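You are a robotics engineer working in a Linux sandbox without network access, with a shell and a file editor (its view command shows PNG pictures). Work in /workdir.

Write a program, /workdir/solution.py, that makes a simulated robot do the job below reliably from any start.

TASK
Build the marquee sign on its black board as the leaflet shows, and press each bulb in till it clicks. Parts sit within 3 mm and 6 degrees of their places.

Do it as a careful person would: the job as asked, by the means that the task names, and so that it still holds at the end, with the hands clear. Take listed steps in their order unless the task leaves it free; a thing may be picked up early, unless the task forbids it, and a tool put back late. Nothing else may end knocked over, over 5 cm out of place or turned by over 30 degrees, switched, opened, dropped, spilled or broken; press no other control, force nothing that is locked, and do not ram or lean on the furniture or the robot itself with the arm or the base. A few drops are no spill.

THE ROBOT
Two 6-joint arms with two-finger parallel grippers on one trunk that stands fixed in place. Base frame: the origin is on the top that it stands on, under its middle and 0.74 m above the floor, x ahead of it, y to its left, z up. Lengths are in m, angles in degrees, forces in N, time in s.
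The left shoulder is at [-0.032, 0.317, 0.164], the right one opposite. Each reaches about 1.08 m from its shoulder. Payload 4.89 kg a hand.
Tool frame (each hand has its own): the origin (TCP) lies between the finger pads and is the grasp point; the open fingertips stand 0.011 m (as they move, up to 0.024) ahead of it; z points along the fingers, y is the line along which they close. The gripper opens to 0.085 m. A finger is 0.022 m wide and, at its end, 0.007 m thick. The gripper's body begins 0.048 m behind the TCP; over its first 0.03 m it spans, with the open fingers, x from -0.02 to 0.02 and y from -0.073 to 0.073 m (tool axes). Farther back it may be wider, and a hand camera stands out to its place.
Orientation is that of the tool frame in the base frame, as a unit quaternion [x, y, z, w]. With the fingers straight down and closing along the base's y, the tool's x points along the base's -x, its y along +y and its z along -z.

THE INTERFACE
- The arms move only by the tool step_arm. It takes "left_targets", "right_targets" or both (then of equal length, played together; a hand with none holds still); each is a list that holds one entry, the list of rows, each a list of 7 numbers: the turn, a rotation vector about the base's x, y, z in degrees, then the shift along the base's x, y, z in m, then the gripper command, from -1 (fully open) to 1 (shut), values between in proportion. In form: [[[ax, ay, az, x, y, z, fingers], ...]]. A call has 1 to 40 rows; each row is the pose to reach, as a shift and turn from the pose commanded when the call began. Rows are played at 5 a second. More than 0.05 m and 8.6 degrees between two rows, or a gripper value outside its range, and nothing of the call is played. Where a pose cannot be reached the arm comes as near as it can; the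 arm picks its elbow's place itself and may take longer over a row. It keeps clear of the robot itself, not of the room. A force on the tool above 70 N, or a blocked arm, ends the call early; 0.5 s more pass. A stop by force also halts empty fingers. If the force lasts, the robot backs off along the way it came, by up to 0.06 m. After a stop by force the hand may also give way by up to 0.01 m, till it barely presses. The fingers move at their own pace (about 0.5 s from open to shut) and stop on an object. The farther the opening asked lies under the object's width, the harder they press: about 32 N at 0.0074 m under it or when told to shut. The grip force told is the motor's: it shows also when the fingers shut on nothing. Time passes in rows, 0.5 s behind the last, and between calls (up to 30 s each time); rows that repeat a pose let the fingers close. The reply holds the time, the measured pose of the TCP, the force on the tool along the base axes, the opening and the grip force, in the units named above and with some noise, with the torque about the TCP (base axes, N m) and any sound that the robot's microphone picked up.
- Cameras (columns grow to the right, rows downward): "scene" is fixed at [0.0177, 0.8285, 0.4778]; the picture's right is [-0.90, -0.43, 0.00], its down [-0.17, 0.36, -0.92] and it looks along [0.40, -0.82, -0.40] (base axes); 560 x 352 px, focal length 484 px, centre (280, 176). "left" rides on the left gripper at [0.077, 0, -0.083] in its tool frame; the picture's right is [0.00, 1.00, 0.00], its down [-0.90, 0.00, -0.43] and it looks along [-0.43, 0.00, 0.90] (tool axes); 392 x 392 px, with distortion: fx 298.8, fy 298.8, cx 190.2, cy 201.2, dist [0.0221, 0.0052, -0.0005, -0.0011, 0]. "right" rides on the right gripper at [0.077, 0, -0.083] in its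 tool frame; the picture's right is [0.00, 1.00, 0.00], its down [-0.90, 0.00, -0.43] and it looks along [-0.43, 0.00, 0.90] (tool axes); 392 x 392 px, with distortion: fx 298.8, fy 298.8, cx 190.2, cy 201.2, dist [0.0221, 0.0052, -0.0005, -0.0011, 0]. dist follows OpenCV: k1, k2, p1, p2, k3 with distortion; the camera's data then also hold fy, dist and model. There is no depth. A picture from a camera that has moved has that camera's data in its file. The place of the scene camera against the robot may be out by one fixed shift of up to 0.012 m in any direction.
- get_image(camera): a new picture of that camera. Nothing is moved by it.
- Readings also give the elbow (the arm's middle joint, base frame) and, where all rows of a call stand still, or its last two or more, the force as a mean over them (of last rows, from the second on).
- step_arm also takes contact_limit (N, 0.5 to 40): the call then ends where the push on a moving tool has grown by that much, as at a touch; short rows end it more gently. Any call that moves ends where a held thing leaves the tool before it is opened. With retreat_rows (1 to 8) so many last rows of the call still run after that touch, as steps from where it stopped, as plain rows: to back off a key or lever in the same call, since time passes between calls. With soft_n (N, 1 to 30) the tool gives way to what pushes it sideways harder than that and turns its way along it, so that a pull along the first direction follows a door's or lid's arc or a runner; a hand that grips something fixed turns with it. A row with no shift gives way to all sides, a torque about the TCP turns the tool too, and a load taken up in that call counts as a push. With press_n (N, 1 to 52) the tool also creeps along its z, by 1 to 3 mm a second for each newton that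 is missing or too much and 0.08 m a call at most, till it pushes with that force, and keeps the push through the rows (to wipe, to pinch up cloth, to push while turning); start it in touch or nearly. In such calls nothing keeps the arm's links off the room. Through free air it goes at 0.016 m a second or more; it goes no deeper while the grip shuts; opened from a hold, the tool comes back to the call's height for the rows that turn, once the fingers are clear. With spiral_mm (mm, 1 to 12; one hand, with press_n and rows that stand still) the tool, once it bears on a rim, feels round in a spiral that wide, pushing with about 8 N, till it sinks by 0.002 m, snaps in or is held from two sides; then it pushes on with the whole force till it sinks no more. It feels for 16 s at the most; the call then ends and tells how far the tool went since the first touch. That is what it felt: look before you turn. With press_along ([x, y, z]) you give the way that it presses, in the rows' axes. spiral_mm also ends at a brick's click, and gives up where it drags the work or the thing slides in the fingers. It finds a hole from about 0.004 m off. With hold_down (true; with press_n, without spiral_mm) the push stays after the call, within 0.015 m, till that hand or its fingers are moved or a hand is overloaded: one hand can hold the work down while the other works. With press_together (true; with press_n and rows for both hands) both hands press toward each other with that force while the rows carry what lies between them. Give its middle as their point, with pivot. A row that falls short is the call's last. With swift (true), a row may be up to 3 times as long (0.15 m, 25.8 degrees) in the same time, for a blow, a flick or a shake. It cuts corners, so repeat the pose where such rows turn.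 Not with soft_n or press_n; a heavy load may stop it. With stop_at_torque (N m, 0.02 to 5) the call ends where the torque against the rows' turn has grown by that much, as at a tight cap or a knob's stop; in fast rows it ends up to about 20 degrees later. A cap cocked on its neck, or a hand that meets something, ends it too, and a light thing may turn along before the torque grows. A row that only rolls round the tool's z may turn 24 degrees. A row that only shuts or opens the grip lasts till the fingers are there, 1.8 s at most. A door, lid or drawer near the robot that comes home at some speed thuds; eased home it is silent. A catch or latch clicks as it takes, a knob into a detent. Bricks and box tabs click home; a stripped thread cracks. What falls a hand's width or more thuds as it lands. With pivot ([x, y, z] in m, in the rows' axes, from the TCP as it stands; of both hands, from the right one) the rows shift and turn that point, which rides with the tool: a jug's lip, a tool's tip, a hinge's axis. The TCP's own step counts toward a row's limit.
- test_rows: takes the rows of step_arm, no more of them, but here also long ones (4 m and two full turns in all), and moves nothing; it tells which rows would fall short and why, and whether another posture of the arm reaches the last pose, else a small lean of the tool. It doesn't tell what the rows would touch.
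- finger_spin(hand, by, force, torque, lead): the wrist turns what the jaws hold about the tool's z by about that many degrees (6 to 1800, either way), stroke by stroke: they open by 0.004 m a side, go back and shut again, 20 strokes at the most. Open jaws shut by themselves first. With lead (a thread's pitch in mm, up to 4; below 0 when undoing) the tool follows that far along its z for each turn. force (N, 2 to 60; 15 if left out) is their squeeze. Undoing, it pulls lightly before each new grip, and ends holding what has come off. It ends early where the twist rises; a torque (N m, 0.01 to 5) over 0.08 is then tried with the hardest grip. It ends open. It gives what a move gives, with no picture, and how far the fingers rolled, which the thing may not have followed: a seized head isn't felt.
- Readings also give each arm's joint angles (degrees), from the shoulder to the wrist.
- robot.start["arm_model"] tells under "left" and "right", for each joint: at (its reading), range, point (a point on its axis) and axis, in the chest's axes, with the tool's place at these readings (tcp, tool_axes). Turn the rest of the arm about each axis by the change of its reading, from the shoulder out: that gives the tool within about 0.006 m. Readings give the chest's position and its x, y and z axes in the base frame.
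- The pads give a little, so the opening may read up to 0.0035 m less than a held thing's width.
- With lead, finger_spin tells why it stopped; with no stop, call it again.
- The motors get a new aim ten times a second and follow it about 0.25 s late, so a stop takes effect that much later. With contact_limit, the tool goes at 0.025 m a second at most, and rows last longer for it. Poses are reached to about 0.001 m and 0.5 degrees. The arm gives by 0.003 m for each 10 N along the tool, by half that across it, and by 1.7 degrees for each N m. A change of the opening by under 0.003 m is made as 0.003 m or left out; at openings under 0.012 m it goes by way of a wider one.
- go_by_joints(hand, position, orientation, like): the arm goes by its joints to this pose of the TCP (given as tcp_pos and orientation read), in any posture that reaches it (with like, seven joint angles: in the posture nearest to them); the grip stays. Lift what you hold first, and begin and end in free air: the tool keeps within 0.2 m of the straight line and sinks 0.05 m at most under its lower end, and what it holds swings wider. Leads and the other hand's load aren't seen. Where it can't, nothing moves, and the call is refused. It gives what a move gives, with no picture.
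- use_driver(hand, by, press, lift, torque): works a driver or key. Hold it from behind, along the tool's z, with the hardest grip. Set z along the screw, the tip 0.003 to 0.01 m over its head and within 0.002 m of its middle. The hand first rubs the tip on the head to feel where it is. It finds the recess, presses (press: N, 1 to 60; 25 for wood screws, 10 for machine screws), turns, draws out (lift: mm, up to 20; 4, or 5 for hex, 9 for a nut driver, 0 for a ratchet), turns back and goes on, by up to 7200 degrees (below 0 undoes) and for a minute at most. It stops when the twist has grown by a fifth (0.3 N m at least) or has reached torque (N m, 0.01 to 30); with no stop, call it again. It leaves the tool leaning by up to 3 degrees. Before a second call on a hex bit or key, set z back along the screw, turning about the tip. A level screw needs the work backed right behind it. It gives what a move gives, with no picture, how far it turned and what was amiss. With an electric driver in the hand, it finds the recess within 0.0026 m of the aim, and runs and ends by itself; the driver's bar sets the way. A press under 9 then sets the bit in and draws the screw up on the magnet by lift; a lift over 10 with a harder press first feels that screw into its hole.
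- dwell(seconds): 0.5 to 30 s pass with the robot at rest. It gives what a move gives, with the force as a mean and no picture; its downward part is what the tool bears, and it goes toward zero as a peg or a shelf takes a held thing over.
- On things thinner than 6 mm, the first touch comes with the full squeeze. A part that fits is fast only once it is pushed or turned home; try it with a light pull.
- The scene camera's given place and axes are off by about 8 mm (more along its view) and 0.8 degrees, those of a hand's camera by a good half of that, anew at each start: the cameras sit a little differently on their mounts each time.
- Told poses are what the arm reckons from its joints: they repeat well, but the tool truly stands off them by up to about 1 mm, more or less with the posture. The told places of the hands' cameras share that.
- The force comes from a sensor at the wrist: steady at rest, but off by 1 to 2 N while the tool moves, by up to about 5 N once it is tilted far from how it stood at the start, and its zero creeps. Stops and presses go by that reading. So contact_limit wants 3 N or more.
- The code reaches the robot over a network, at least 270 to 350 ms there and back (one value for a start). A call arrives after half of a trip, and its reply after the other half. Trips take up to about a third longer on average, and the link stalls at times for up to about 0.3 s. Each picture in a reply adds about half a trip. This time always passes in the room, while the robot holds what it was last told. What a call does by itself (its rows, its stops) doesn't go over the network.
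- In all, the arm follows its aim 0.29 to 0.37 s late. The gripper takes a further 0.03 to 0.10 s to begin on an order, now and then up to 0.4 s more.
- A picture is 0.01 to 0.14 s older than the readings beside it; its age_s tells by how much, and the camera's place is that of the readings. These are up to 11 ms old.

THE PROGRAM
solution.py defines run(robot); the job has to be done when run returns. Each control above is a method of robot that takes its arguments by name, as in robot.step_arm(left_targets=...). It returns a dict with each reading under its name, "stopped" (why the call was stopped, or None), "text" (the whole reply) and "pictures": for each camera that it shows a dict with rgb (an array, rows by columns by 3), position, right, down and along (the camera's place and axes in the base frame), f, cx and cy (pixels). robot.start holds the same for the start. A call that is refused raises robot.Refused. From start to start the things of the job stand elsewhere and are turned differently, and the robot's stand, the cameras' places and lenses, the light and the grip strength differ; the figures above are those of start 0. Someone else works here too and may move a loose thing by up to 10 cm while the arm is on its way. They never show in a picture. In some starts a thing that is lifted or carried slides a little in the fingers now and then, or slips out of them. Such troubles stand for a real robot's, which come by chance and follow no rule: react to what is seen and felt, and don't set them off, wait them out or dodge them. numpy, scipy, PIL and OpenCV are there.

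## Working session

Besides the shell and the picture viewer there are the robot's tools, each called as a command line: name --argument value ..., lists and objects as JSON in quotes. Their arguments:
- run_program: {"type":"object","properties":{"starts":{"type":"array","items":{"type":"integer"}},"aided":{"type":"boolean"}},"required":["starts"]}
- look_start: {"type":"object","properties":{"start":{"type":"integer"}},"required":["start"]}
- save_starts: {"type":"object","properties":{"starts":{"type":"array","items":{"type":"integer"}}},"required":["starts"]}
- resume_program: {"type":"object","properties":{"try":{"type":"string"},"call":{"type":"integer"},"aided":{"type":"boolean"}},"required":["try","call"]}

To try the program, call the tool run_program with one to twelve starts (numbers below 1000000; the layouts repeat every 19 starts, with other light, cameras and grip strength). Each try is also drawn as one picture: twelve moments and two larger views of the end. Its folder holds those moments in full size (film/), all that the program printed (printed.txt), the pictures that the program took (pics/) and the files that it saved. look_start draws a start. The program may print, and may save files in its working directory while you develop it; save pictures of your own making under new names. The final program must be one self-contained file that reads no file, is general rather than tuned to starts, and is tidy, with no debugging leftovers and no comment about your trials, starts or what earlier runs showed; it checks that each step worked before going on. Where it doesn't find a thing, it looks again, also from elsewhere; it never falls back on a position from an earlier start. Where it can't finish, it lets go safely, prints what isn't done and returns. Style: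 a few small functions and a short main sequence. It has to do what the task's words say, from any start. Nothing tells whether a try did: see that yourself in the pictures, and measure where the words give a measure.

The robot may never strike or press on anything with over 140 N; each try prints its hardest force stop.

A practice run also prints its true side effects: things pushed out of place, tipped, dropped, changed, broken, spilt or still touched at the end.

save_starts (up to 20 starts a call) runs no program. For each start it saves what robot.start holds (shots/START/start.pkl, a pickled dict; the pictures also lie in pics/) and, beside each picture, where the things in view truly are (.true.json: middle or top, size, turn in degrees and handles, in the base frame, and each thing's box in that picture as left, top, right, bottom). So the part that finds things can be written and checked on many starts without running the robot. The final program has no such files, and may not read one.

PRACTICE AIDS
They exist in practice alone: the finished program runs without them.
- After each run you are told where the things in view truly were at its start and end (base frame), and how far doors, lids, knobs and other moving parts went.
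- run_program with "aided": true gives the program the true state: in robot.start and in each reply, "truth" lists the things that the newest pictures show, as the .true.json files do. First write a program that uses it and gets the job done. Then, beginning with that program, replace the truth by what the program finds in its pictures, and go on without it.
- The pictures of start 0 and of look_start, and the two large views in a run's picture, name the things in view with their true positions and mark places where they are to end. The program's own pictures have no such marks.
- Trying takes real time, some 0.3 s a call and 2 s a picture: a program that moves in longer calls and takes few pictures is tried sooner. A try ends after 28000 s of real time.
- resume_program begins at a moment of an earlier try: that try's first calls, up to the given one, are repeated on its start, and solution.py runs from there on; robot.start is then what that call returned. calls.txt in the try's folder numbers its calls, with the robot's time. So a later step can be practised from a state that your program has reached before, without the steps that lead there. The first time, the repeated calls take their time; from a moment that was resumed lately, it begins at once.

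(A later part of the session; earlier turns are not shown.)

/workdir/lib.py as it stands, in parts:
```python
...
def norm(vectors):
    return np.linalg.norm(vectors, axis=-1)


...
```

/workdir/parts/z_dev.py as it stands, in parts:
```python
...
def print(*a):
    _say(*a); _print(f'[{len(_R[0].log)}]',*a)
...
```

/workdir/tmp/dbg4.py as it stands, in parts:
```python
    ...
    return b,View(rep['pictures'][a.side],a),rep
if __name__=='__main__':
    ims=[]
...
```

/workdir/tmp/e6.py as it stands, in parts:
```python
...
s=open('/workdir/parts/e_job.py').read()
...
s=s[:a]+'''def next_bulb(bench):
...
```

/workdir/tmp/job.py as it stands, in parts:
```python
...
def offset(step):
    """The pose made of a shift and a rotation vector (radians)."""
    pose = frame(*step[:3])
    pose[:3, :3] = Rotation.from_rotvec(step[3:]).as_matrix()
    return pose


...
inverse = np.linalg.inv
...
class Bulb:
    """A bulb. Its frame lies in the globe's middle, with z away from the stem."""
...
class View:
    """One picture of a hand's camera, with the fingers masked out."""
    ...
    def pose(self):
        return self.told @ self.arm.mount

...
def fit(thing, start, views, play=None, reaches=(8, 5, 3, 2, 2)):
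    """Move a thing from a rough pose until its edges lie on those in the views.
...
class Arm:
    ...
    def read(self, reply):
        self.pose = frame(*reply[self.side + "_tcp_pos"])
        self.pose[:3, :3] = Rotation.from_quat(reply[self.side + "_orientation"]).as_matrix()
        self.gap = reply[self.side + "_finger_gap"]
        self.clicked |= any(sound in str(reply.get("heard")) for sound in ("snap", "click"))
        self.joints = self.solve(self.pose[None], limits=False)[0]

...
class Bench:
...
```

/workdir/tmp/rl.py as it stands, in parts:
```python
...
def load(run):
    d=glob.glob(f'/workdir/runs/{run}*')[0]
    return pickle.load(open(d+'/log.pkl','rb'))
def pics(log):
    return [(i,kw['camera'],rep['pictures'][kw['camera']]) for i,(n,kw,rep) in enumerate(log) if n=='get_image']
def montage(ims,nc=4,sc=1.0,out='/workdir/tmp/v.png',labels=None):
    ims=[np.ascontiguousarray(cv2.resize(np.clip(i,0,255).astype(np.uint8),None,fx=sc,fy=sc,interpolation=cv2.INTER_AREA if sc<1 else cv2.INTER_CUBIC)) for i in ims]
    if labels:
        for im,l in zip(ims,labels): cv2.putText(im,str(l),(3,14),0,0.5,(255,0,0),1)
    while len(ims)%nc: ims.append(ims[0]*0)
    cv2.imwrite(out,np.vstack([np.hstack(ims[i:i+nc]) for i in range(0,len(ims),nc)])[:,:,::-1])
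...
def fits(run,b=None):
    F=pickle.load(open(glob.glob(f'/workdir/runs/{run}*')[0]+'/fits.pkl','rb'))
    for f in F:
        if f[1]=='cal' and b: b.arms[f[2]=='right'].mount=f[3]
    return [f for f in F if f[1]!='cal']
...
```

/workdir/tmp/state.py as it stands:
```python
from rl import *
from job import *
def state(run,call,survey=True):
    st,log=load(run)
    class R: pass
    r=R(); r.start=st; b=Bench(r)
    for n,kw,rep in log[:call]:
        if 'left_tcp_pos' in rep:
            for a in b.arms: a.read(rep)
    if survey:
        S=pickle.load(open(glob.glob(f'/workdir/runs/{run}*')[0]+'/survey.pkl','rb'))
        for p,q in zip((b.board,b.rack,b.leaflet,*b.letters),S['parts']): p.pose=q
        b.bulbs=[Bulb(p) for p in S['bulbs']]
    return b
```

run_program --starts '[114,110,112,115]' --aided true

```text
start 114: the program ran to its end; ended at 1399 s after 502 calls; force stops 0; side effects: none; picture: runs/018_start114/film.png
truly, at the start (base frame, m): marquee board middle [0.279, -0.029, 0.019], turned -123.0 degrees; marquee letter middle [0.429, 0.253, 0.021], turned -92.0 degrees; marquee letter middle [0.2, 0.309, 0.019], turned -15.0 degrees; marquee letter middle [0.505, 0.388, 0.021], turned 72.0 degrees; globe bulb middle [0.245, -0.274, 0.027], turned -89.0 degrees; globe bulb middle [0.246, -0.332, 0.027], turned -89.0 degrees; globe bulb middle [0.303, -0.273, 0.027], turned -89.0 degrees; globe bulb middle [0.304, -0.331, 0.027], turned -89.0 degrees; globe bulb middle [0.361, -0.273, 0.027], turned -89.0 degrees; globe bulb middle [0.362, -0.331, 0.027], turned -89.0 degrees; globe bulb middle [0.362, -0.389, 0.027], turned -89.0 degrees; globe bulb middle [0.419, -0.272, 0.027], turned -89.0 degrees; globe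 bulb middle [0.487, -0.249, 0.011], turned -167.0 degrees; globe bulb middle [0.42, -0.388, 0.027], turned -89.0 degrees; marquee leaflet middle [0.618, -0.046, 0.133], turned -90.0 degrees
truly, at the end (base frame, m): marquee board middle [0.279, -0.029, 0.019], turned -123.0 degrees; marquee letter middle [0.339, 0.064, 0.026], turned -123.0 degrees; marquee letter middle [0.279, -0.029, 0.026], turned -123.0 degrees; marquee letter middle [0.22, -0.122, 0.026], turned 58.0 degrees; globe bulb middle [0.396, 0.067, 0.046], turned -50.0 degrees; globe bulb middle [0.238, -0.093, 0.046], turned -94.0 degrees; globe bulb middle [0.378, -0.159, 0.021], turned -45.0 degrees; globe bulb middle [0.343, 0.021, 0.046], turned -42.0 degrees; globe bulb middle [0.317, 0.117, 0.046], turned -9.0 degrees; globe bulb middle [0.261, -0.057, 0.046], turned -109.0 degrees; globe bulb middle [0.317, 0.014, 0.041], turned 47.0 degrees; globe bulb middle [0.297, -0.001, 0.046], turned -68.0 degrees; globe bulb middle [0.32, -0.055, 0.046], turned -69.0 degrees; globe bulb middle [0.238, -0.003, 0.046], turned -79.0 degrees; globe bulb middle [0.261, -0.148, 0.046], turned -164.0 degrees; globe bulb middle [0.298, 0.05, 0.046], turned 85.0 degrees
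[35] Trouble: test drop.
[69] Trouble: test drop.
[107] Trouble: test drop.
[139] Trouble: test drop.
[169] Trouble: test drop.
[200] Trouble: test drop.
[230] Trouble: test drop.
[333] Trouble: the stem did not find its post.
[361] Trouble: the bulb did not click.
[457] Trouble: no hand can reach the bulb.
[463] Trouble: no hand can reach the bulb.
[469] Trouble: no hand can reach the bulb.
[475] Trouble: no hand can reach the bulb.
[481] Trouble: no hand can reach the bulb.
[487] Trouble: no hand can reach the bulb.
[493] Trouble: no hand can reach the bulb.
[499] Trouble: no hand can reach the bulb.
[499] Not done, as one step failed again and again: 0 letters and 2 bulbs are left.
cpu 198 calls 502 pics 146

start 110: the program ran to its end; ended at 1519 s after 546 calls; force stops 0; side effects: none; picture: runs/018_start110/film.png
truly, at the start (base frame, m): marquee board middle [0.286, -0.023, 0.019], turned 17.0 degrees; marquee letter middle [0.317, 0.204, 0.021], turned -70.0 degrees; marquee letter middle [0.124, 0.231, 0.017], turned -56.0 degrees; marquee letter middle [0.304, 0.395, 0.021], turned 8.0 degrees; globe bulb middle [0.295, -0.21, 0.011], turned 33.0 degrees; globe bulb middle [0.423, -0.202, 0.011], turned 173.0 degrees; globe bulb middle [0.249, -0.399, 0.027], turned -91.0 degrees; globe bulb middle [0.487, -0.255, 0.011], turned -12.0 degrees; globe bulb middle [0.239, -0.204, 0.011], turned -46.0 degrees; globe bulb middle [0.307, -0.4, 0.027], turned -91.0 degrees; globe bulb middle [0.486, -0.207, 0.011], turned -39.0 degrees; globe bulb middle [0.372, -0.23, 0.011], turned 94.0 degrees; globe bulb middle [0.365, -0.401, 0.027], turned -91.0 degrees; globe bulb middle [0.425, -0.286, 0.027], turned -91.0 degrees;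 globe bulb middle [0.424, -0.344, 0.027], turned -91.0 degrees; globe bulb middle [0.423, -0.402, 0.027], turned -91.0 degrees
truly, at the end (base frame, m): marquee board middle [0.286, -0.023, 0.019], turned 17.0 degrees; marquee letter middle [0.181, -0.056, 0.026], turned 17.0 degrees; marquee letter middle [0.286, -0.023, 0.026], turned 17.0 degrees; marquee letter middle [0.391, 0.01, 0.026], turned 17.0 degrees; globe bulb middle [0.318, -0.013, 0.046], turned -3.0 degrees; globe bulb middle [0.254, -0.033, 0.046], turned 167.0 degrees; globe bulb middle [0.3, -0.069, 0.046], turned 170.0 degrees; globe bulb middle [0.358, 0.0, 0.046], turned 119.0 degrees; globe bulb middle [0.423, 0.02, 0.046], turned 23.0 degrees; globe bulb middle [0.135, -0.021, 0.046], turned -51.0 degrees; globe bulb middle [0.221, -0.072, 0.046], turned 14.0 degrees; globe bulb middle [0.405, -0.036, 0.046], turned -178.0 degrees; globe bulb middle [0.163, -0.111, 0.046], turned -96.0 degrees; globe bulb middle [0.376, 0.056, 0.046], turned -10.0 degrees; globe bulb middle [0.205, -0.02, 0.047], turned -94.0 degrees; globe bulb middle [0.271, 0.023, 0.046], turned 123.0 degrees
[35] Trouble: test drop.
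[69] Trouble: test drop.
[100] Trouble: test drop.
[129] Trouble: test drop.
[160] Trouble: test drop.
[194] Trouble: test drop.
[234] Trouble: test drop.
[261] Trouble: the hand met something over the board.
[319] Trouble: there is no room for the fingers round the bulb.
[544] The sign is built.
cpu 195 calls 546 pics 141

start 112: the program ran to its end; ended at 489 s after 167 calls; force stops 0; side effects: none; picture: runs/018_start112/film.png
truly, at the start (base frame, m): marquee board middle [0.277, 0.061, 0.019], turned -175.0 degrees; marquee letter middle [0.383, 0.265, 0.018], turned -6.0 degrees; marquee letter middle [0.238, 0.384, 0.021], turned -28.0 degrees; marquee letter middle [0.432, 0.441, 0.021], turned 9.0 degrees; globe bulb middle [0.223, -0.128, 0.011], turned 76.0 degrees; globe bulb middle [0.278, -0.114, 0.011], turned -178.0 degrees; globe bulb middle [0.264, -0.292, 0.027], turned -90.0 degrees; globe bulb middle [0.322, -0.176, 0.027], turned -90.0 degrees; globe bulb middle [0.322, -0.234, 0.027], turned -90.0 degrees; globe bulb middle [0.39, -0.375, 0.011], turned 83.0 degrees; globe bulb middle [0.338, -0.114, 0.011], turned -169.0 degrees; globe bulb middle [0.191, -0.096, 0.011], turned 151.0 degrees; globe bulb middle [0.494, -0.33, 0.011], turned 141.0 degrees; globe bulb middle [0.431, -0.101, 0.011], turned 2.0 degrees; globe bulb middle [0.506, -0.176, 0.011], turned -28.0 degrees; globe bulb middle [0.335, -0.375, 0.011], turned -131.0 degrees
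truly, at the end (base frame, m): marquee board middle [0.277, 0.061, 0.019], turned -175.0 degrees; marquee letter middle [0.387, 0.07, 0.026], turned -175.0 degrees; marquee letter middle [0.277, 0.062, 0.026], turned -175.0 degrees; marquee letter middle [0.167, 0.052, 0.026], turned -176.0 degrees; globe bulb middle [0.223, -0.128, 0.011], turned 76.0 degrees; globe bulb middle [0.278, -0.114, 0.011], turned -178.0 degrees; globe bulb middle [0.264, -0.292, 0.027], turned -90.0 degrees; globe bulb middle [0.322, -0.176, 0.027], turned -90.0 degrees; globe bulb middle [0.322, -0.234, 0.027], turned -90.0 degrees; globe bulb middle [0.39, -0.375, 0.011], turned 83.0 degrees; globe bulb middle [0.338, -0.114, 0.011], turned -169.0 degrees; globe bulb middle [0.191, -0.096, 0.011], turned 151.0 degrees; globe bulb middle [0.494, -0.33, 0.011], turned 141.0 degrees; globe bulb middle [0.431, -0.101, 0.011], turned 2.0 degrees; globe bulb middle [0.506, -0.176, 0.011], turned -28.0 degrees; globe bulb middle [0.335, -0.375, 0.011], turned -131.0 degrees
[35] Trouble: test drop.
[43] Trouble: the orange letter is no longer where it was.
[86] Trouble: test drop.
[123] Trouble: test drop.
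[129] Trouble: no hand can take the green letter.
[135] Trouble: no hand can take the green letter.
[141] Trouble: no hand can take the green letter.
[147] Trouble: no hand can take the green letter.
[153] Trouble: no hand can take the green letter.
[159] Trouble: no hand can take the green letter.
[165] Trouble: no hand can take the green letter.
[165] Not done, as one step failed again and again: 1 letters and 12 bulbs are left.
cpu 83 calls 167 pics 60

start 115: the program ran to its end; ended at 1877 s after 751 calls; force stops 0; side effects: none; picture: runs/018_start115/film.png
truly, at the start (base frame, m): marquee board middle [0.233, -0.022, 0.019], turned -101.0 degrees; marquee letter middle [0.434, 0.153, 0.017], turned 179.0 degrees; marquee letter middle [0.221, 0.281, 0.021], turned -159.0 degrees; globe bulb middle [0.559, -0.279, 0.011], turned 154.0 degrees; globe bulb middle [0.222, -0.277, 0.011], turned -10.0 degrees; globe bulb middle [0.264, -0.392, 0.027], turned -90.0 degrees; globe bulb middle [0.448, -0.215, 0.011], turned -169.0 degrees; globe bulb middle [0.506, -0.35, 0.011], turned 157.0 degrees; globe bulb middle [0.322, -0.392, 0.027], turned -90.0 degrees; globe bulb middle [0.38, -0.276, 0.027], turned -90.0 degrees; globe bulb middle [0.38, -0.334, 0.027], turned -90.0 degrees; globe bulb middle [0.38, -0.392, 0.027], turned -90.0 degrees; globe bulb middle [0.438, -0.276, 0.027], turned -90.0 degrees; globe bulb middle [0.321, -0.276, 0.027], turned 26.0 degrees; globe bulb middle [0.48, -0.419, 0.011], turned 168.0 degrees; marquee leaflet middle [0.62, 0.006, 0.133], turned -91.0 degrees
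truly, at the end (base frame, m): marquee board middle [0.233, -0.022, 0.019], turned -101.0 degrees; marquee letter middle [0.254, 0.086, 0.026], turned -102.0 degrees; marquee letter middle [0.233, -0.022, 0.026], turned -101.0 degrees; marquee letter middle [0.212, -0.13, 0.026], turned 79.0 degrees; globe bulb middle [0.227, -0.055, 0.046], turned -176.0 degrees; globe bulb middle [0.259, -0.139, 0.046], turned 19.0 degrees; globe bulb middle [0.275, 0.048, 0.046], turned -11.0 degrees; globe bulb middle [0.24, 0.011, 0.046], turned -176.0 degrees; globe bulb middle [0.186, -0.012, 0.046], turned 34.0 degrees; globe bulb middle [0.32, -0.015, 0.038], turned 6.0 degrees; globe bulb middle [0.281, -0.031, 0.046], turned -85.0 degrees; globe bulb middle [0.307, 0.11, 0.046], turned -2.0 degrees; globe bulb middle [0.403, -0.095, 0.021], turned -62.0 degrees; globe bulb middle [0.222, 0.059, 0.046], turned 90.0 degrees; globe bulb middle [0.215, 0.128, 0.046], turned 95.0 degrees; globe bulb middle [0.218, -0.097, 0.046], turned -161.0 degrees
[35] Trouble: test drop.
[69] Trouble: test drop.
[104] Trouble: test drop.
[134] Trouble: test drop.
[165] Trouble: test drop.
[195] Trouble: test drop.
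[225] Trouble: test drop.
[277] Trouble: there is no room to put the bulb.
[316] Trouble: the bulb does not stay put in the fingers.
[520] Trouble: no bulb is to be found where a hand can take it.
[553] Trouble: no bulb is to be found where a hand can take it.
[586] Trouble: no bulb is to be found where a hand can take it.
[619] Trouble: no bulb is to be found where a hand can take it.
[652] Trouble: no bulb is to be found where a hand can take it.
[685] Trouble: no bulb is to be found where a hand can take it.
[718] Trouble: no bulb is to be found where a hand can take it.
[751] Trouble: no bulb is to be found where a hand can take it.
[751] Not done, as one step failed again and again: 0 letters and 2 bulbs are left.
   stopped = arm.follow(ways[0]) or self.other(arm).follow(ways[1]) or arm.follow(ways[2], opening)
                                                                        ~~~~~~~~~~^^^^^^^^^^^^^^^^^^
  File "solution.py", line 669, in follow
    reply = self.robot.step_arm(**{self.side + "_targets": [rows + rows[-1:]]}, **options)
  File "solution.py", line 1330, in f
    if len(s.log)>750: raise RuntimeError('dev cap')
                       ^^^^^^^^^^^^^^^^^^^^^^^^^^^^^
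RuntimeError: dev cap

cpu 166 calls 751 pics 250
```

```bash
cd /workdir/tmp && for r in 114 110 112 115; do grep "DROP" ../runs/018_start$r/trace.txt | cut -c1-100; done; python3 - <<'EOF'
from rl import *
ims=[];lab=[]
for run,cs in (('018_start114',[459,461,170]),('018_start112',[125,129]),('018_start115',[522,524,526])):
    st,log=load(run); P=pics(log)
    for c in cs:
        i,cam,p=min(P,key=lambda q:abs(q[0]-c)); ims.append(p['rgb']); lab.append(f'{run[-3:]}:{i}')
montage(ims,4,1.0,labels=lab)
EOF
```

```text
[33] DROP orange letter [0.4298 0.2531 0.0585] [-92.3   0.4   0.1]
[67] DROP purple letter [0.2816 0.1352 0.0967] [106.8   3.3  -4.4]
[105] DROP green letter [ 0.2193 -0.1214  0.0847] [57.5 -0.   0.1]
[137] DROP bulb [ 0.2455 -0.3892  0.0655] [-99.3  -0.   -0. ]
[167] DROP bulb [ 0.3772 -0.158   0.1288] [-47.1   3.   -0.2]
[198] DROP bulb [ 0.349  -0.0507  0.1142] [-28.3   0.9  -0.4]
[228] DROP bulb [0.2963 0.0506 0.105 ] [12.2  0.1 -0. ]
[33] DROP orange letter [0.317  0.2039 0.058 ] [-69.6   0.1   0.2]
[67] DROP purple letter [0.2286 0.103  0.0759] [-16.6  -2.8  -1. ]
[98] DROP green letter [0.39   0.0094 0.0853] [17.4  0.6 -0. ]
[127] DROP bulb [ 0.4232 -0.2864  0.0658] [98.8 -0.1  0.3]
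[158] DROP bulb [ 0.2515 -0.251   0.0876] [-101.2    3.1   -0. ]
[192] DROP bulb [ 0.2467 -0.0449  0.1013] [-102.2    1.7   -0.7]
[232] DROP bulb [ 0.2205 -0.0722  0.1056] [92.3 -0.3 -0.1]
[33] DROP orange letter [0.383  0.2634 0.0552] [-6.   1.3  7.9]
[84] DROP purple letter [0.2903 0.2475 0.0917] [73.5  0.1 -0.3]
[121] DROP green letter [0.1674 0.0521 0.0851] [ 4.7 -0.1  0.1]
[33] DROP orange letter [0.4333 0.1512 0.055 ] [178.5   0.1  -7.2]
[67] DROP purple letter [0.2468 0.1319 0.1006] [-43.7  -0.5   0.1]
[102] DROP green letter [ 0.212  -0.1285  0.0847] [78.8  0.1  0.2]
[132] DROP bulb [ 0.2643 -0.3915  0.0656] [-100.    -0.1   -0. ]
[163] DROP bulb [ 0.4019 -0.0961  0.116 ] [-66.7   2.1   0.2]
[193] DROP bulb [ 0.3191 -0.014   0.1055] [4.2 1.5 0.3]
[223] DROP bulb [0.2221 0.0596 0.1048] [48.3  0.1  0. ]
```

View /workdir/tmp/v.png

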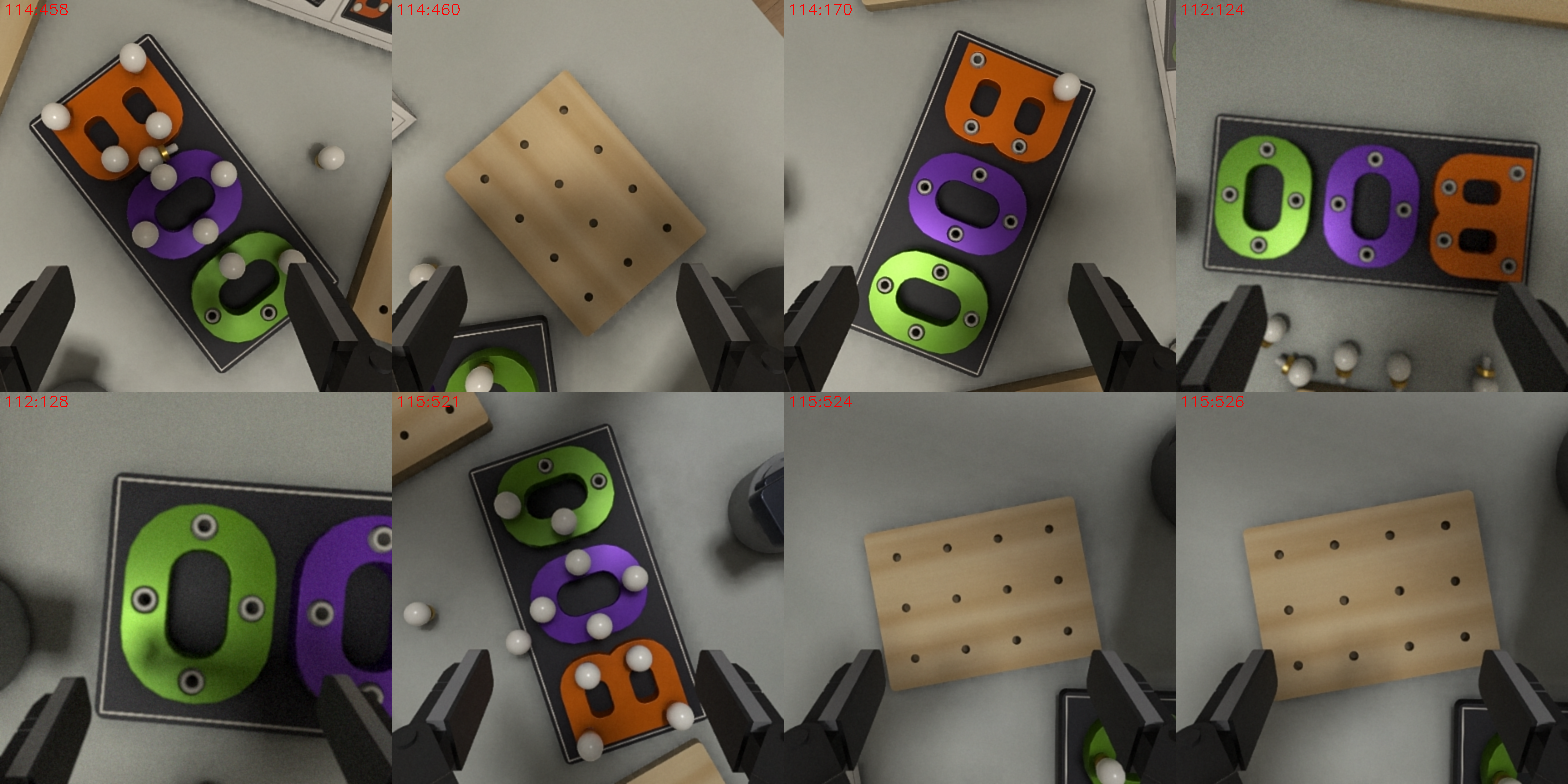

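```bash
cd /workdir && grep -h "stop:" runs/01[4-7]*/trace.txt | sed 's/^\[[0-9]*\]//; s/[0-9.]\+/N/g' | cut -c1-130 | sort | uniq -c | sort -rn | head; f(){ echo "== $1"; awk -F'[][]' -v a=$2 -v b=$3 '$2>=a && $2<=b' runs/018_start$1/trace.txt | grep -v "look_past board\|track \|press 1[29]\|heard snap"| cut -c1-130; }; f 114 198 262; f 114 300 312;  f 114 425 460; f 115 260 330
```

```text
    296     stop:  | heard snap
== 114
[198] DROP bulb [ 0.349  -0.0507  0.1142] [-28.3   0.9  -0.4]
[200] Trouble: test drop.
[200] recover 
[204] set_bulb 2
[206] take bulb right ease 0.0054 w 0.0256 sp 0.012 at [ 0.3016 -0.273   0.036 ] [ 0.7 -0.  -0. ] known 8
[208]    take bulb share 0.81 n 62 moved [ 0.   0.1 -0.3] [ 0.1 -0.2  0. ]
[213]    look_past bulb share 0.95 n 55 moved [-0.2 -0.5 -0.3] [-0.1  0.1  0. ]
[215]    look_past bulb share 0.93 n 54 moved [-0.1  0.7  0.1] [-0.2  0.2 -0. ]
[218] let_go [0.3424 0.0217 0.0545] [-32.5  -0.3  -0. ] gap 0.0252
[220] set_bulb 3
[222] take bulb right ease 0.0055 w 0.0256 sp 0.012 at [ 0.3594 -0.2725  0.036 ] [0.8 0.  0. ] known 7
[224]    take bulb share 0.97 n 62 moved [-0.   0.1 -0.4] [-0.1  0.1 -0. ]
[228] DROP bulb [0.2963 0.0506 0.105 ] [12.2  0.1 -0. ]
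[230] Trouble: test drop.
[230] recover 
[234] set_bulb 3
[236] take bulb right ease 0.0055 w 0.0256 sp 0.012 at [ 0.4187 -0.3878  0.036 ] [0.8 0.  0. ] known 7
[238]    take bulb share 0.90 n 63 moved [ 0.   0.1 -0.5] [ 0.1 -0.   0. ]
[243]    look_past bulb share 0.93 n 55 moved [ 0.5  1.1 -0.2] [-0.3 -0.1 -0. ]
[245]    look_past bulb share 0.65 n 46 moved [-0.4 -0.   0.3] [16.7  7.1 -0.2]
[247]    look_past bulb share 0.60 n 46 moved [0.1 0.2 0. ] [-1.1 -0.6  0. ]
[252]    look_past bulb share 0.98 n 54 moved [-0.2 -0.1  0.2] [  6.9 -16.1  -0.2]
[254]    look_past bulb share 0.96 n 55 moved [ 0.8  0.1 -0. ] [-0.1  0.2 -0. ]
[256]    look_past bulb share 0.91 n 55 moved [-0.2  0.   0.1] [ 0.1 -0.2 -0. ]
[261]    look_past bulb share 1.00 n 55 moved [0.2 0.1 0.1] [-0.2  0.4 -0. ]
== 114
[300]    look_past bulb share 1.00 n 54 moved [ 0.  -0.7  0.2] [ 0.1 -0.1 -0. ]
[302]    look_past bulb share 1.00 n 55 moved [-0.3  0.2 -0.1] [ 0.   0.2 -0. ]
[307]    look_past bulb share 1.00 n 55 moved [ 0.3 -0.5  0.1] [-0.   0.2  0. ]
[309]    look_past bulb share 0.98 n 55 moved [-0.1  0.3  0.1] [ 0.1  0.  -0. ]
== 114
[426] let_go [ 0.2374 -0.0931  0.0546] [102.3  -0.1  -0.2] gap 0.0252
[428] set_bulb 9
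[430] take bulb right ease 0.0046 w 0.0250 sp 0.012 at [ 0.4839 -0.2399  0.0121] [103.2  82.   -0. ] known 2
[432]    take bulb share 0.71 n 71 moved [0.1 0.  0.1] [ 0.2  0.1 -0.2]
[435] lay_down right
[437] let_go [ 0.3857 -0.3017  0.0301] [60.9 82.   0.2] gap 0.0248
[441] take bulb right ease 0.0047 w 0.0256 sp 0.012 at [ 0.3852 -0.3018  0.0301] [59.9 82.  -0. ] known 2
[443]    take bulb share 0.92 n 73 moved [ 0.3  0.2 -0.2] [ 0.2 -0.2  0.3]
[448]    look_past bulb share 0.89 n 55 moved [-0.3 -0.7 -1. ] [ 0.  -0.1  0. ]
[450]    look_past bulb share 0.63 n 55 moved [-0.2  0.6 -0. ] [ 0.   0.2 -0. ]
[453] let_go [ 0.2597 -0.1469  0.0541] [102.9  -0.2  -0.2] gap 0.0252
[455] set_bulb 10
[457] roll_out [0.3099 0.0202 0.0292] [136.5  82.   -0. ]
[457] Trouble: no hand can reach the bulb.
[457] recover 
== 115
[265]    take bulb share 0.94 n 73 moved [-0.1 -1.2 -0.2] [ 0.   0.  -0.1]
[270]    look_past bulb share 0.86 n 56 moved [-0.2  0.1 -1.3] [ 0.1  0.1 -0. ]
[272]    look_past bulb share 0.68 n 48 moved [-0.4 -0.   0. ] [11.2 13.7  0.1]
[274]    look_past bulb share 0.62 n 49 moved [-0.7 -0.3  0.3] [-0.4 -0.4  0. ]
[277] Trouble: there is no room to put the bulb.
[277] recover 
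[278] lay_down left
[281] let_go [ 0.2929 -0.3045  0.0303] [90.3 82.4  0.4] gap 0.0251
[287] set_bulb 4
[289] take bulb right ease 0.0053 w 0.0250 sp 0.012 at [ 0.2938 -0.3025  0.0299] [106.6  82.   -0. ] known 6
[291]    take bulb share 0.98 n 63 moved [ 0.3 -0.   0.1] [-0.1  0.  -0.4]
[294] lay_down right
[296] let_go [ 0.4097 -0.3043  0.0281] [58.  82.2 -1.9] gap 0.0243
[300] take bulb left ease 0.0043 w 0.0256 sp 0.012 at [ 0.4112 -0.305   0.0301] [61. 82. -0.] known 6
[305]    take bulb share 0.94 n 73 moved [-0.6 -0.8 -0.3] [ 0.2 -0.1 -0.1]
[310]    look_past bulb share 0.91 n 55 moved [ 0.4 -1.2 -0.4] [ 0.4 -0.8  0. ]
[312]    look_past bulb share 0.70 n 47 moved [ 0.5 -0.4  0.5] [  6.8 -16.6   0. ]
[314]    look_past bulb share 0.77 n 54 moved [-0.5 -0.7  0.2] [-6.4 15.2  0.1]
[316]    look_past bulb share 0.67 n 48 moved [-0.1  0.6  0.2] [-6.6 18.3  0.2]
[316] Trouble: the bulb does not stay put in the fingers.
[316] recover 
[317] lay_down left
[319] let_go [ 0.4096 -0.304   0.0309] [58.9 82.2 -0.9] gap 0.0251
[325] set_bulb 4
[327] take bulb left ease 0.0043 w 0.0256 sp 0.012 at [ 0.4107 -0.3031  0.03  ] [77.4 82.  -0. ] known 6
```

```bash
cd /workdir/tmp && python3 see.py 018_start114:245 018_start115:272 018_start115:312 018_start115:314 018_start114:450 017_start101:347 016_start111:148 016_start111:175 >/dev/null; grep -h "look_past bulb" ../runs/01[678]*/trace.txt | python3 -c "
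import sys,re,numpy as np
A=[]
for l in sys.stdin:
    v=list(map(float,re.findall(r'-?\d+\.?\d*',l.split('share')[1]))); A.append(v)
A=np.array(A); t=np.linalg.norm(A[:,5:8],axis=1)
print(len(A),'share pct',np.percentile(A[:,0],[1,5,25,50]))
print(A[t>3])"
```

```text
453 share pct [0.56  0.626 0.78  0.89 ]
[[  0.96  54.    -0.4    0.4   -0.1    3.3    0.2    0.  ]
 [  0.95  55.     0.6   -0.6   -0.9    3.1   -1.7    0.3 ]
 [  0.95  56.     2.    -1.3   -1.3    3.3    0.3    0.  ]
 [  0.95  55.     0.5   -0.5    0.     3.5    2.2    0.  ]
 [  0.85  55.    -0.    -0.6    0.2   -5.     1.4    0.4 ]
 [  0.94  53.     0.5    0.5   -0.1   -0.1    3.6   -0.  ]
 [  0.66  49.     0.9   -1.2   -1.    -1.8  -16.8   -0.1 ]
 [  0.95  56.     0.9    0.7   -0.3   15.4    7.8    0.  ]
 [  0.62  55.    -0.6   -0.9   -1.2    1.     3.    -0.  ]
 [  0.89  56.     2.3    0.5    0.6   -1.9    2.7    0.  ]
 [  0.7   47.    -0.     0.9    0.5    4.1  -17.5    0.5 ]
 [  0.74  50.     0.1    0.1   -0.    -2.1   19.6    0.2 ]
 [  0.74  45.     0.3   -0.2    0.4  -19.4    1.9    0.1 ]
 [  0.73  53.    -0.4    0.5   -0.1   19.3   -1.8   -0.2 ]
 [  0.63  47.    -0.2   -0.5    0.5   -3.7   16.    -0.1 ]
 [  0.96  57.     2.1   -2.6   -0.4  -14.2    8.9    0.  ]
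 [  0.77  49.    -0.9    0.2    0.     7.4   -4.7   -0.  ]
 [  0.8   47.     1.4   -0.2   -0.8    2.6    1.7    0.2 ]
 [  0.87  47.     0.9    0.    -0.4   -2.9    0.9   -0.  ]
 [  0.75  55.     0.4   -0.2   -0.2    3.2    0.2   -0.3 ]
 [  0.88  58.     0.     0.4   -0.3    3.9    1.1    0.7 ]
 [  0.7   47.    -1.1    0.3    0.3   17.6    2.    -0.2 ]
 [  0.93  54.     1.5   -0.2    0.6    9.8   14.     0.1 ]
 [  0.71  48.     0.2    1.5    0.4    5.4   16.1   -0.2 ]
 [  0.82  55.    -0.1   -0.7   -0.4   -2.8  -16.7    0.1 ]
 [  0.67  49.    -2.    -0.3    0.9   15.7    5.5    0.  ]
 [  0.92  55.    -0.6   -1.9   -0.1   -2.5   17.1    0.1 ]
 [  0.65  46.    -0.4   -0.     0.3   16.7    7.1   -0.2 ]
 [  0.98  54.    -0.2   -0.1    0.2    6.9  -16.1   -0.2 ]
 [  0.67  48.    -0.9   -0.3    0.1    9.9   14.4    0.4 ]
 [  0.97  54.     1.2   -0.6    0.3   13.8   -9.8    0.1 ]
 [  0.68  48.    -0.4   -0.     0.    11.2   13.7    0.1 ]
 [  0.7   47.     0.5   -0.4    0.5    6.8  -16.6    0.  ]
 [  0.77  54.    -0.5   -0.7    0.2   -6.4   15.2    0.1 ]
 [  0.67  48.    -0.1    0.6    0.2   -6.6   18.3    0.2 ]]
```

View /workdir/tmp/v.png

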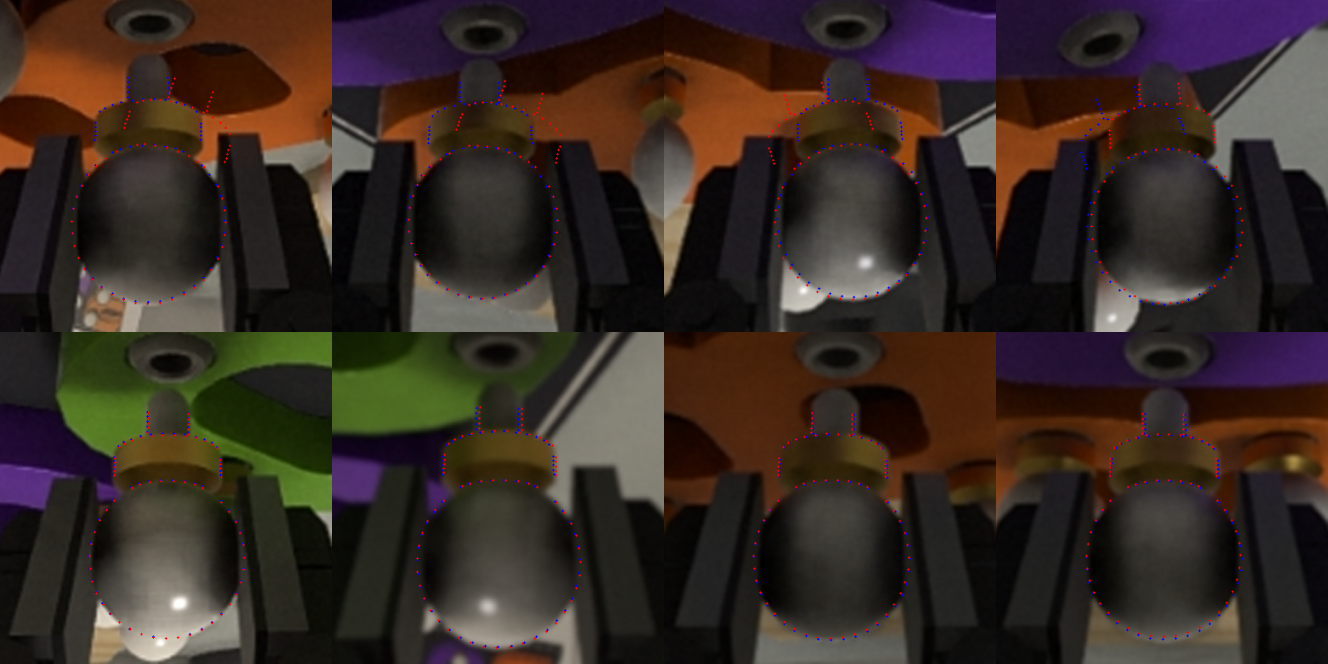

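```bash
cd /workdir/tmp && cat > mkhand.py <<'EOF'
from state import *
import os
S=[]
for d in sorted(glob.glob('/workdir/runs/01[5-8]*')):
    run=os.path.basename(d); st,log=load(run); F=pickle.load(open(d+'/fits.pkl','rb'))
    class R: pass
    r=R(); r.start=st; b=Bench(r)
    for f in F:
        if f[1]=='cal': b.arms[f[2]=='right'].mount=f[3]
    want={f[0]:f for f in F if f[1] in('look_past','bring') and f[2]=='bulb'}
    first=None
    for i,(n,kw,rep) in enumerate(log):
        if n=='get_image':
            a=b.arms[kw['camera']=='right']
            if a.cast is None: View(rep['pictures'][a.side],a)
            if i+1 in want:
                f=want[i+1]; v=View(rep['pictures'][a.side],a); v.rgb=v.rgb.astype(np.float16); v.clear=v.clear.astype(np.uint8)
                class A: pass
                v.arm=None; v.mount=a.mount
                S.append((run,i+1,v.__dict__,f[3],f[4],f[5],a.pose.copy()))
        elif 'left_tcp_pos' in rep:
            for a in b.arms: a.read(rep)
pickle.dump(S,open('hand.pkl','wb')); print(len(S))
EOF
python3 mkhand.py; nproc
cat > evhand.py <<'EOF'
from state import *
import job, types
from multiprocessing import Pool
S=pickle.load(open('hand.pkl','rb'))
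def mk(d):
    v=View.__new__(View); v.__dict__.update(d); v.rgb=v.rgb.astype(np.float32); v.clear=v.clear.astype(np.float32); v.arm=types.SimpleNamespace(mount=d['mount']); return v
class Held(Bulb):
    mode='brass'
    def edges(s,eye): return [(e,s.mode if c=='brass' else c) for e,c in Bulb.edges(s,eye)]
def one(k):
    run,call,d,start,got,share,tool=S[k]; v=mk(d); out=[]
    for mode in ('brass','any'):
        u=Held(start); u.upright=False; u.mode=mode
        # nominal start: stem in the hand's plane of symmetry
        ax=tool[:3,:3].T@start[:3,2]; st=start@offset([0,0,0,np.arcsin(ax[1])*np.sign(start[:3,1]@tool[:3,1]),0,0])
        near=fit(u,st,[v],u.slip,(16,10,6,3,2))
        far=[fit(u,st@offset([0,0,0,t,0,0]),[v],10*u.slip,(16,10,6,3,2)) for t in u.twists]
        roll=lambda m: np.degrees(np.arcsin((tool[:3,:3].T@m.pose[:3,2])[1]))
        out.append([(m.share*m.count,m.share,roll(m),*(inverse(tool)@m.pose@[0,0,-0.03,1])[:3]) for m in [near]+far])
    return out
if __name__=='__main__':
    R=np.array(Pool(8).map(one,range(len(S)))); np.save('hand.npy',R)
    for m in (0,1):
        A=R[:,m]; best=A[np.arange(len(A)),1+A[:,1:,0].argmax(1)]; near=A[:,0]
        print('mode',m,'near share pct',np.percentile(near[:,1],[0,1,5,25,50]))
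        for k in np.where((best[:,0]>near[:,0]+2)&(abs(best[:,2]-near[:,2])>2))[0]: print('  ',S[k][:2],near[k,:3].round(2),best[k,:3].round(2))
    d=(R[:,1,0,3:]-R[:,0,0,3:])*1e3; print('tip diff',d.mean(0),d.std(0),np.abs(d).max(0))
EOF
OMP_NUM_THREADS=1 python3 evhand.py
```

```text
650
2
mode 0 near share pct [0.4    0.4866 0.5917 0.7679 0.8827]
   ('015_start101', 254) [24.19  0.44  2.14] [ 36.05   0.75 -15.28]
   ('015_start101', 256) [ 36.     0.77 -14.96] [ 38.88   0.85 -17.77]
   ('015_start101', 258) [25.49  0.46 -2.88] [ 38.     0.83 -17.91]
   ('015_start101', 283) [22.    0.4   0.19] [ 42.     0.88 -16.62]
   ('015_start101', 285) [22.    0.41 -0.26] [ 34.62   0.72 -17.54]
   ('015_start101', 303) [33.64  0.61 -5.4 ] [ 41.7    0.89 -15.42]
   ('015_start101', 307) [25.61  0.48  0.52] [ 39.     0.85 -16.71]
   ('015_start101', 344) [23.81  0.44 -1.6 ] [39.    0.8  14.87]
   ('015_start101', 405) [27.    0.49  1.07] [ 47.     0.96 -15.58]
   ('017_start117', 198) [33.11  0.65 -3.44] [ 37.42   0.8  -10.74]
mode 1 near share pct [0.4461 0.5125 0.7696 0.8545 0.9099]
   ('015_start101', 254) [27.98  0.51  2.69] [ 37.48   0.78 -14.99]
   ('015_start101', 258) [27.75  0.51  0.59] [ 37.     0.8  -18.02]
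   ('015_start101', 283) [28.08  0.51 -0.05] [ 44.     0.92 -16.84]
   ('015_start101', 285) [28.14  0.52 -0.49] [ 37.89   0.79 -16.88]
   ('015_start101', 303) [34.74  0.63 -4.5 ] [ 44.11   0.94 -15.52]
   ('015_start101', 305) [25.67  0.48  0.96] [ 39.76   0.86 -16.66]
   ('015_start101', 307) [26.69  0.5   0.29] [ 36.42   0.79 -16.29]
   ('015_start101', 405) [28.11  0.51  1.23] [ 46.     0.94 -15.61]
   ('015_start107', 303) [31.8   0.59  3.69] [42.    0.86 -6.49]
tip diff [ 0.2515 -0.0516 -0.2657] [0.2391 0.5961 0.2704] [1.9271 8.8947 2.001 ]
```

```bash
cd /workdir && grep "\(look_past\|bring\) .* letter" runs/01[4-8]*/trace.txt | python3 -c "
import sys,re,numpy as np
n=0
for l in sys.stdin:
    v=np.array(list(map(float,re.findall(r'-?\d+\.?\d*',l.split('share')[1])))); n+=1
    if np.linalg.norm(v[2:5])>2 or np.linalg.norm(v[5:8])>2.5: print(l.strip()[5:])
print(n)"; grep "\(look_past\|bring\) bulb" runs/01[4-8]*/trace.txt | python3 -c "
import sys,re,numpy as np
n=0
for l in sys.stdin:
    v=np.array(list(map(float,re.findall(r'-?\d+\.?\d*',l.split('share')[1])))); n+=1
    if np.linalg.norm(v[2:5])>3.5 : print(l.strip()[5:])
print(n)"
```

```text
014_start104/trace.txt:[60]    bring purple letter share 0.79 n 105 moved [2.  0.2 0.1] [0.  0.7 0.3]
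015_start0/trace.txt:[56]    bring purple letter share 0.85 n 99 moved [ 0.5 -2.1 -0.1] [ 1.  -1.1  0.1]
015_start0/trace.txt:[75]    bring green letter share 0.91 n 123 moved [-0.6  0.4 -6.3] [-0.3 -0.3  0.3]
015_start101/trace.txt:[59]    bring purple letter share 0.80 n 105 moved [-1.3 -1.8  0.2] [-0.2  0.   0.1]
015_start107/trace.txt:[35]    bring orange letter share 0.81 n 124 moved [ 0.4  0.4 -4.6] [ 0.5  0.2 -0.2]
015_start107/trace.txt:[76]    bring green letter share 0.81 n 102 moved [ 0.7  0.3 -5.7] [ 0.5  0.1 -0.2]
016_start111/trace.txt:[58]    look_past purple letter share 0.87 n 109 moved [ 2.2 -0.3 -0. ] [ 0.8 -0.9 -0.1]
017_start101/trace.txt:[74]    look_past purple letter share 0.85 n 122 moved [-1.5 -1.7 -0.6] [-1.2 -0.1  0.1]
017_start116/trace.txt:[91]    look_past purple letter share 0.78 n 101 moved [ 0.2 -1.2 -1.8] [ 2.5 -2.1  0.4]
018_start115/trace.txt:[84]    look_past purple letter share 0.88 n 106 moved [ 2.1  0.2 -0.4] [ 0.5 -1.  -0.1]
184
015_start101/trace.txt:[148]    bring bulb share 0.77 n 56 moved [ 0.9 -0.6 -3.6] [ 0.4 -0.7 -0. ]
016_start101/trace.txt:[148]    look_past bulb share 0.73 n 55 moved [-0. -2. -3.] [ 0.3 -0.5  0. ]
755
```

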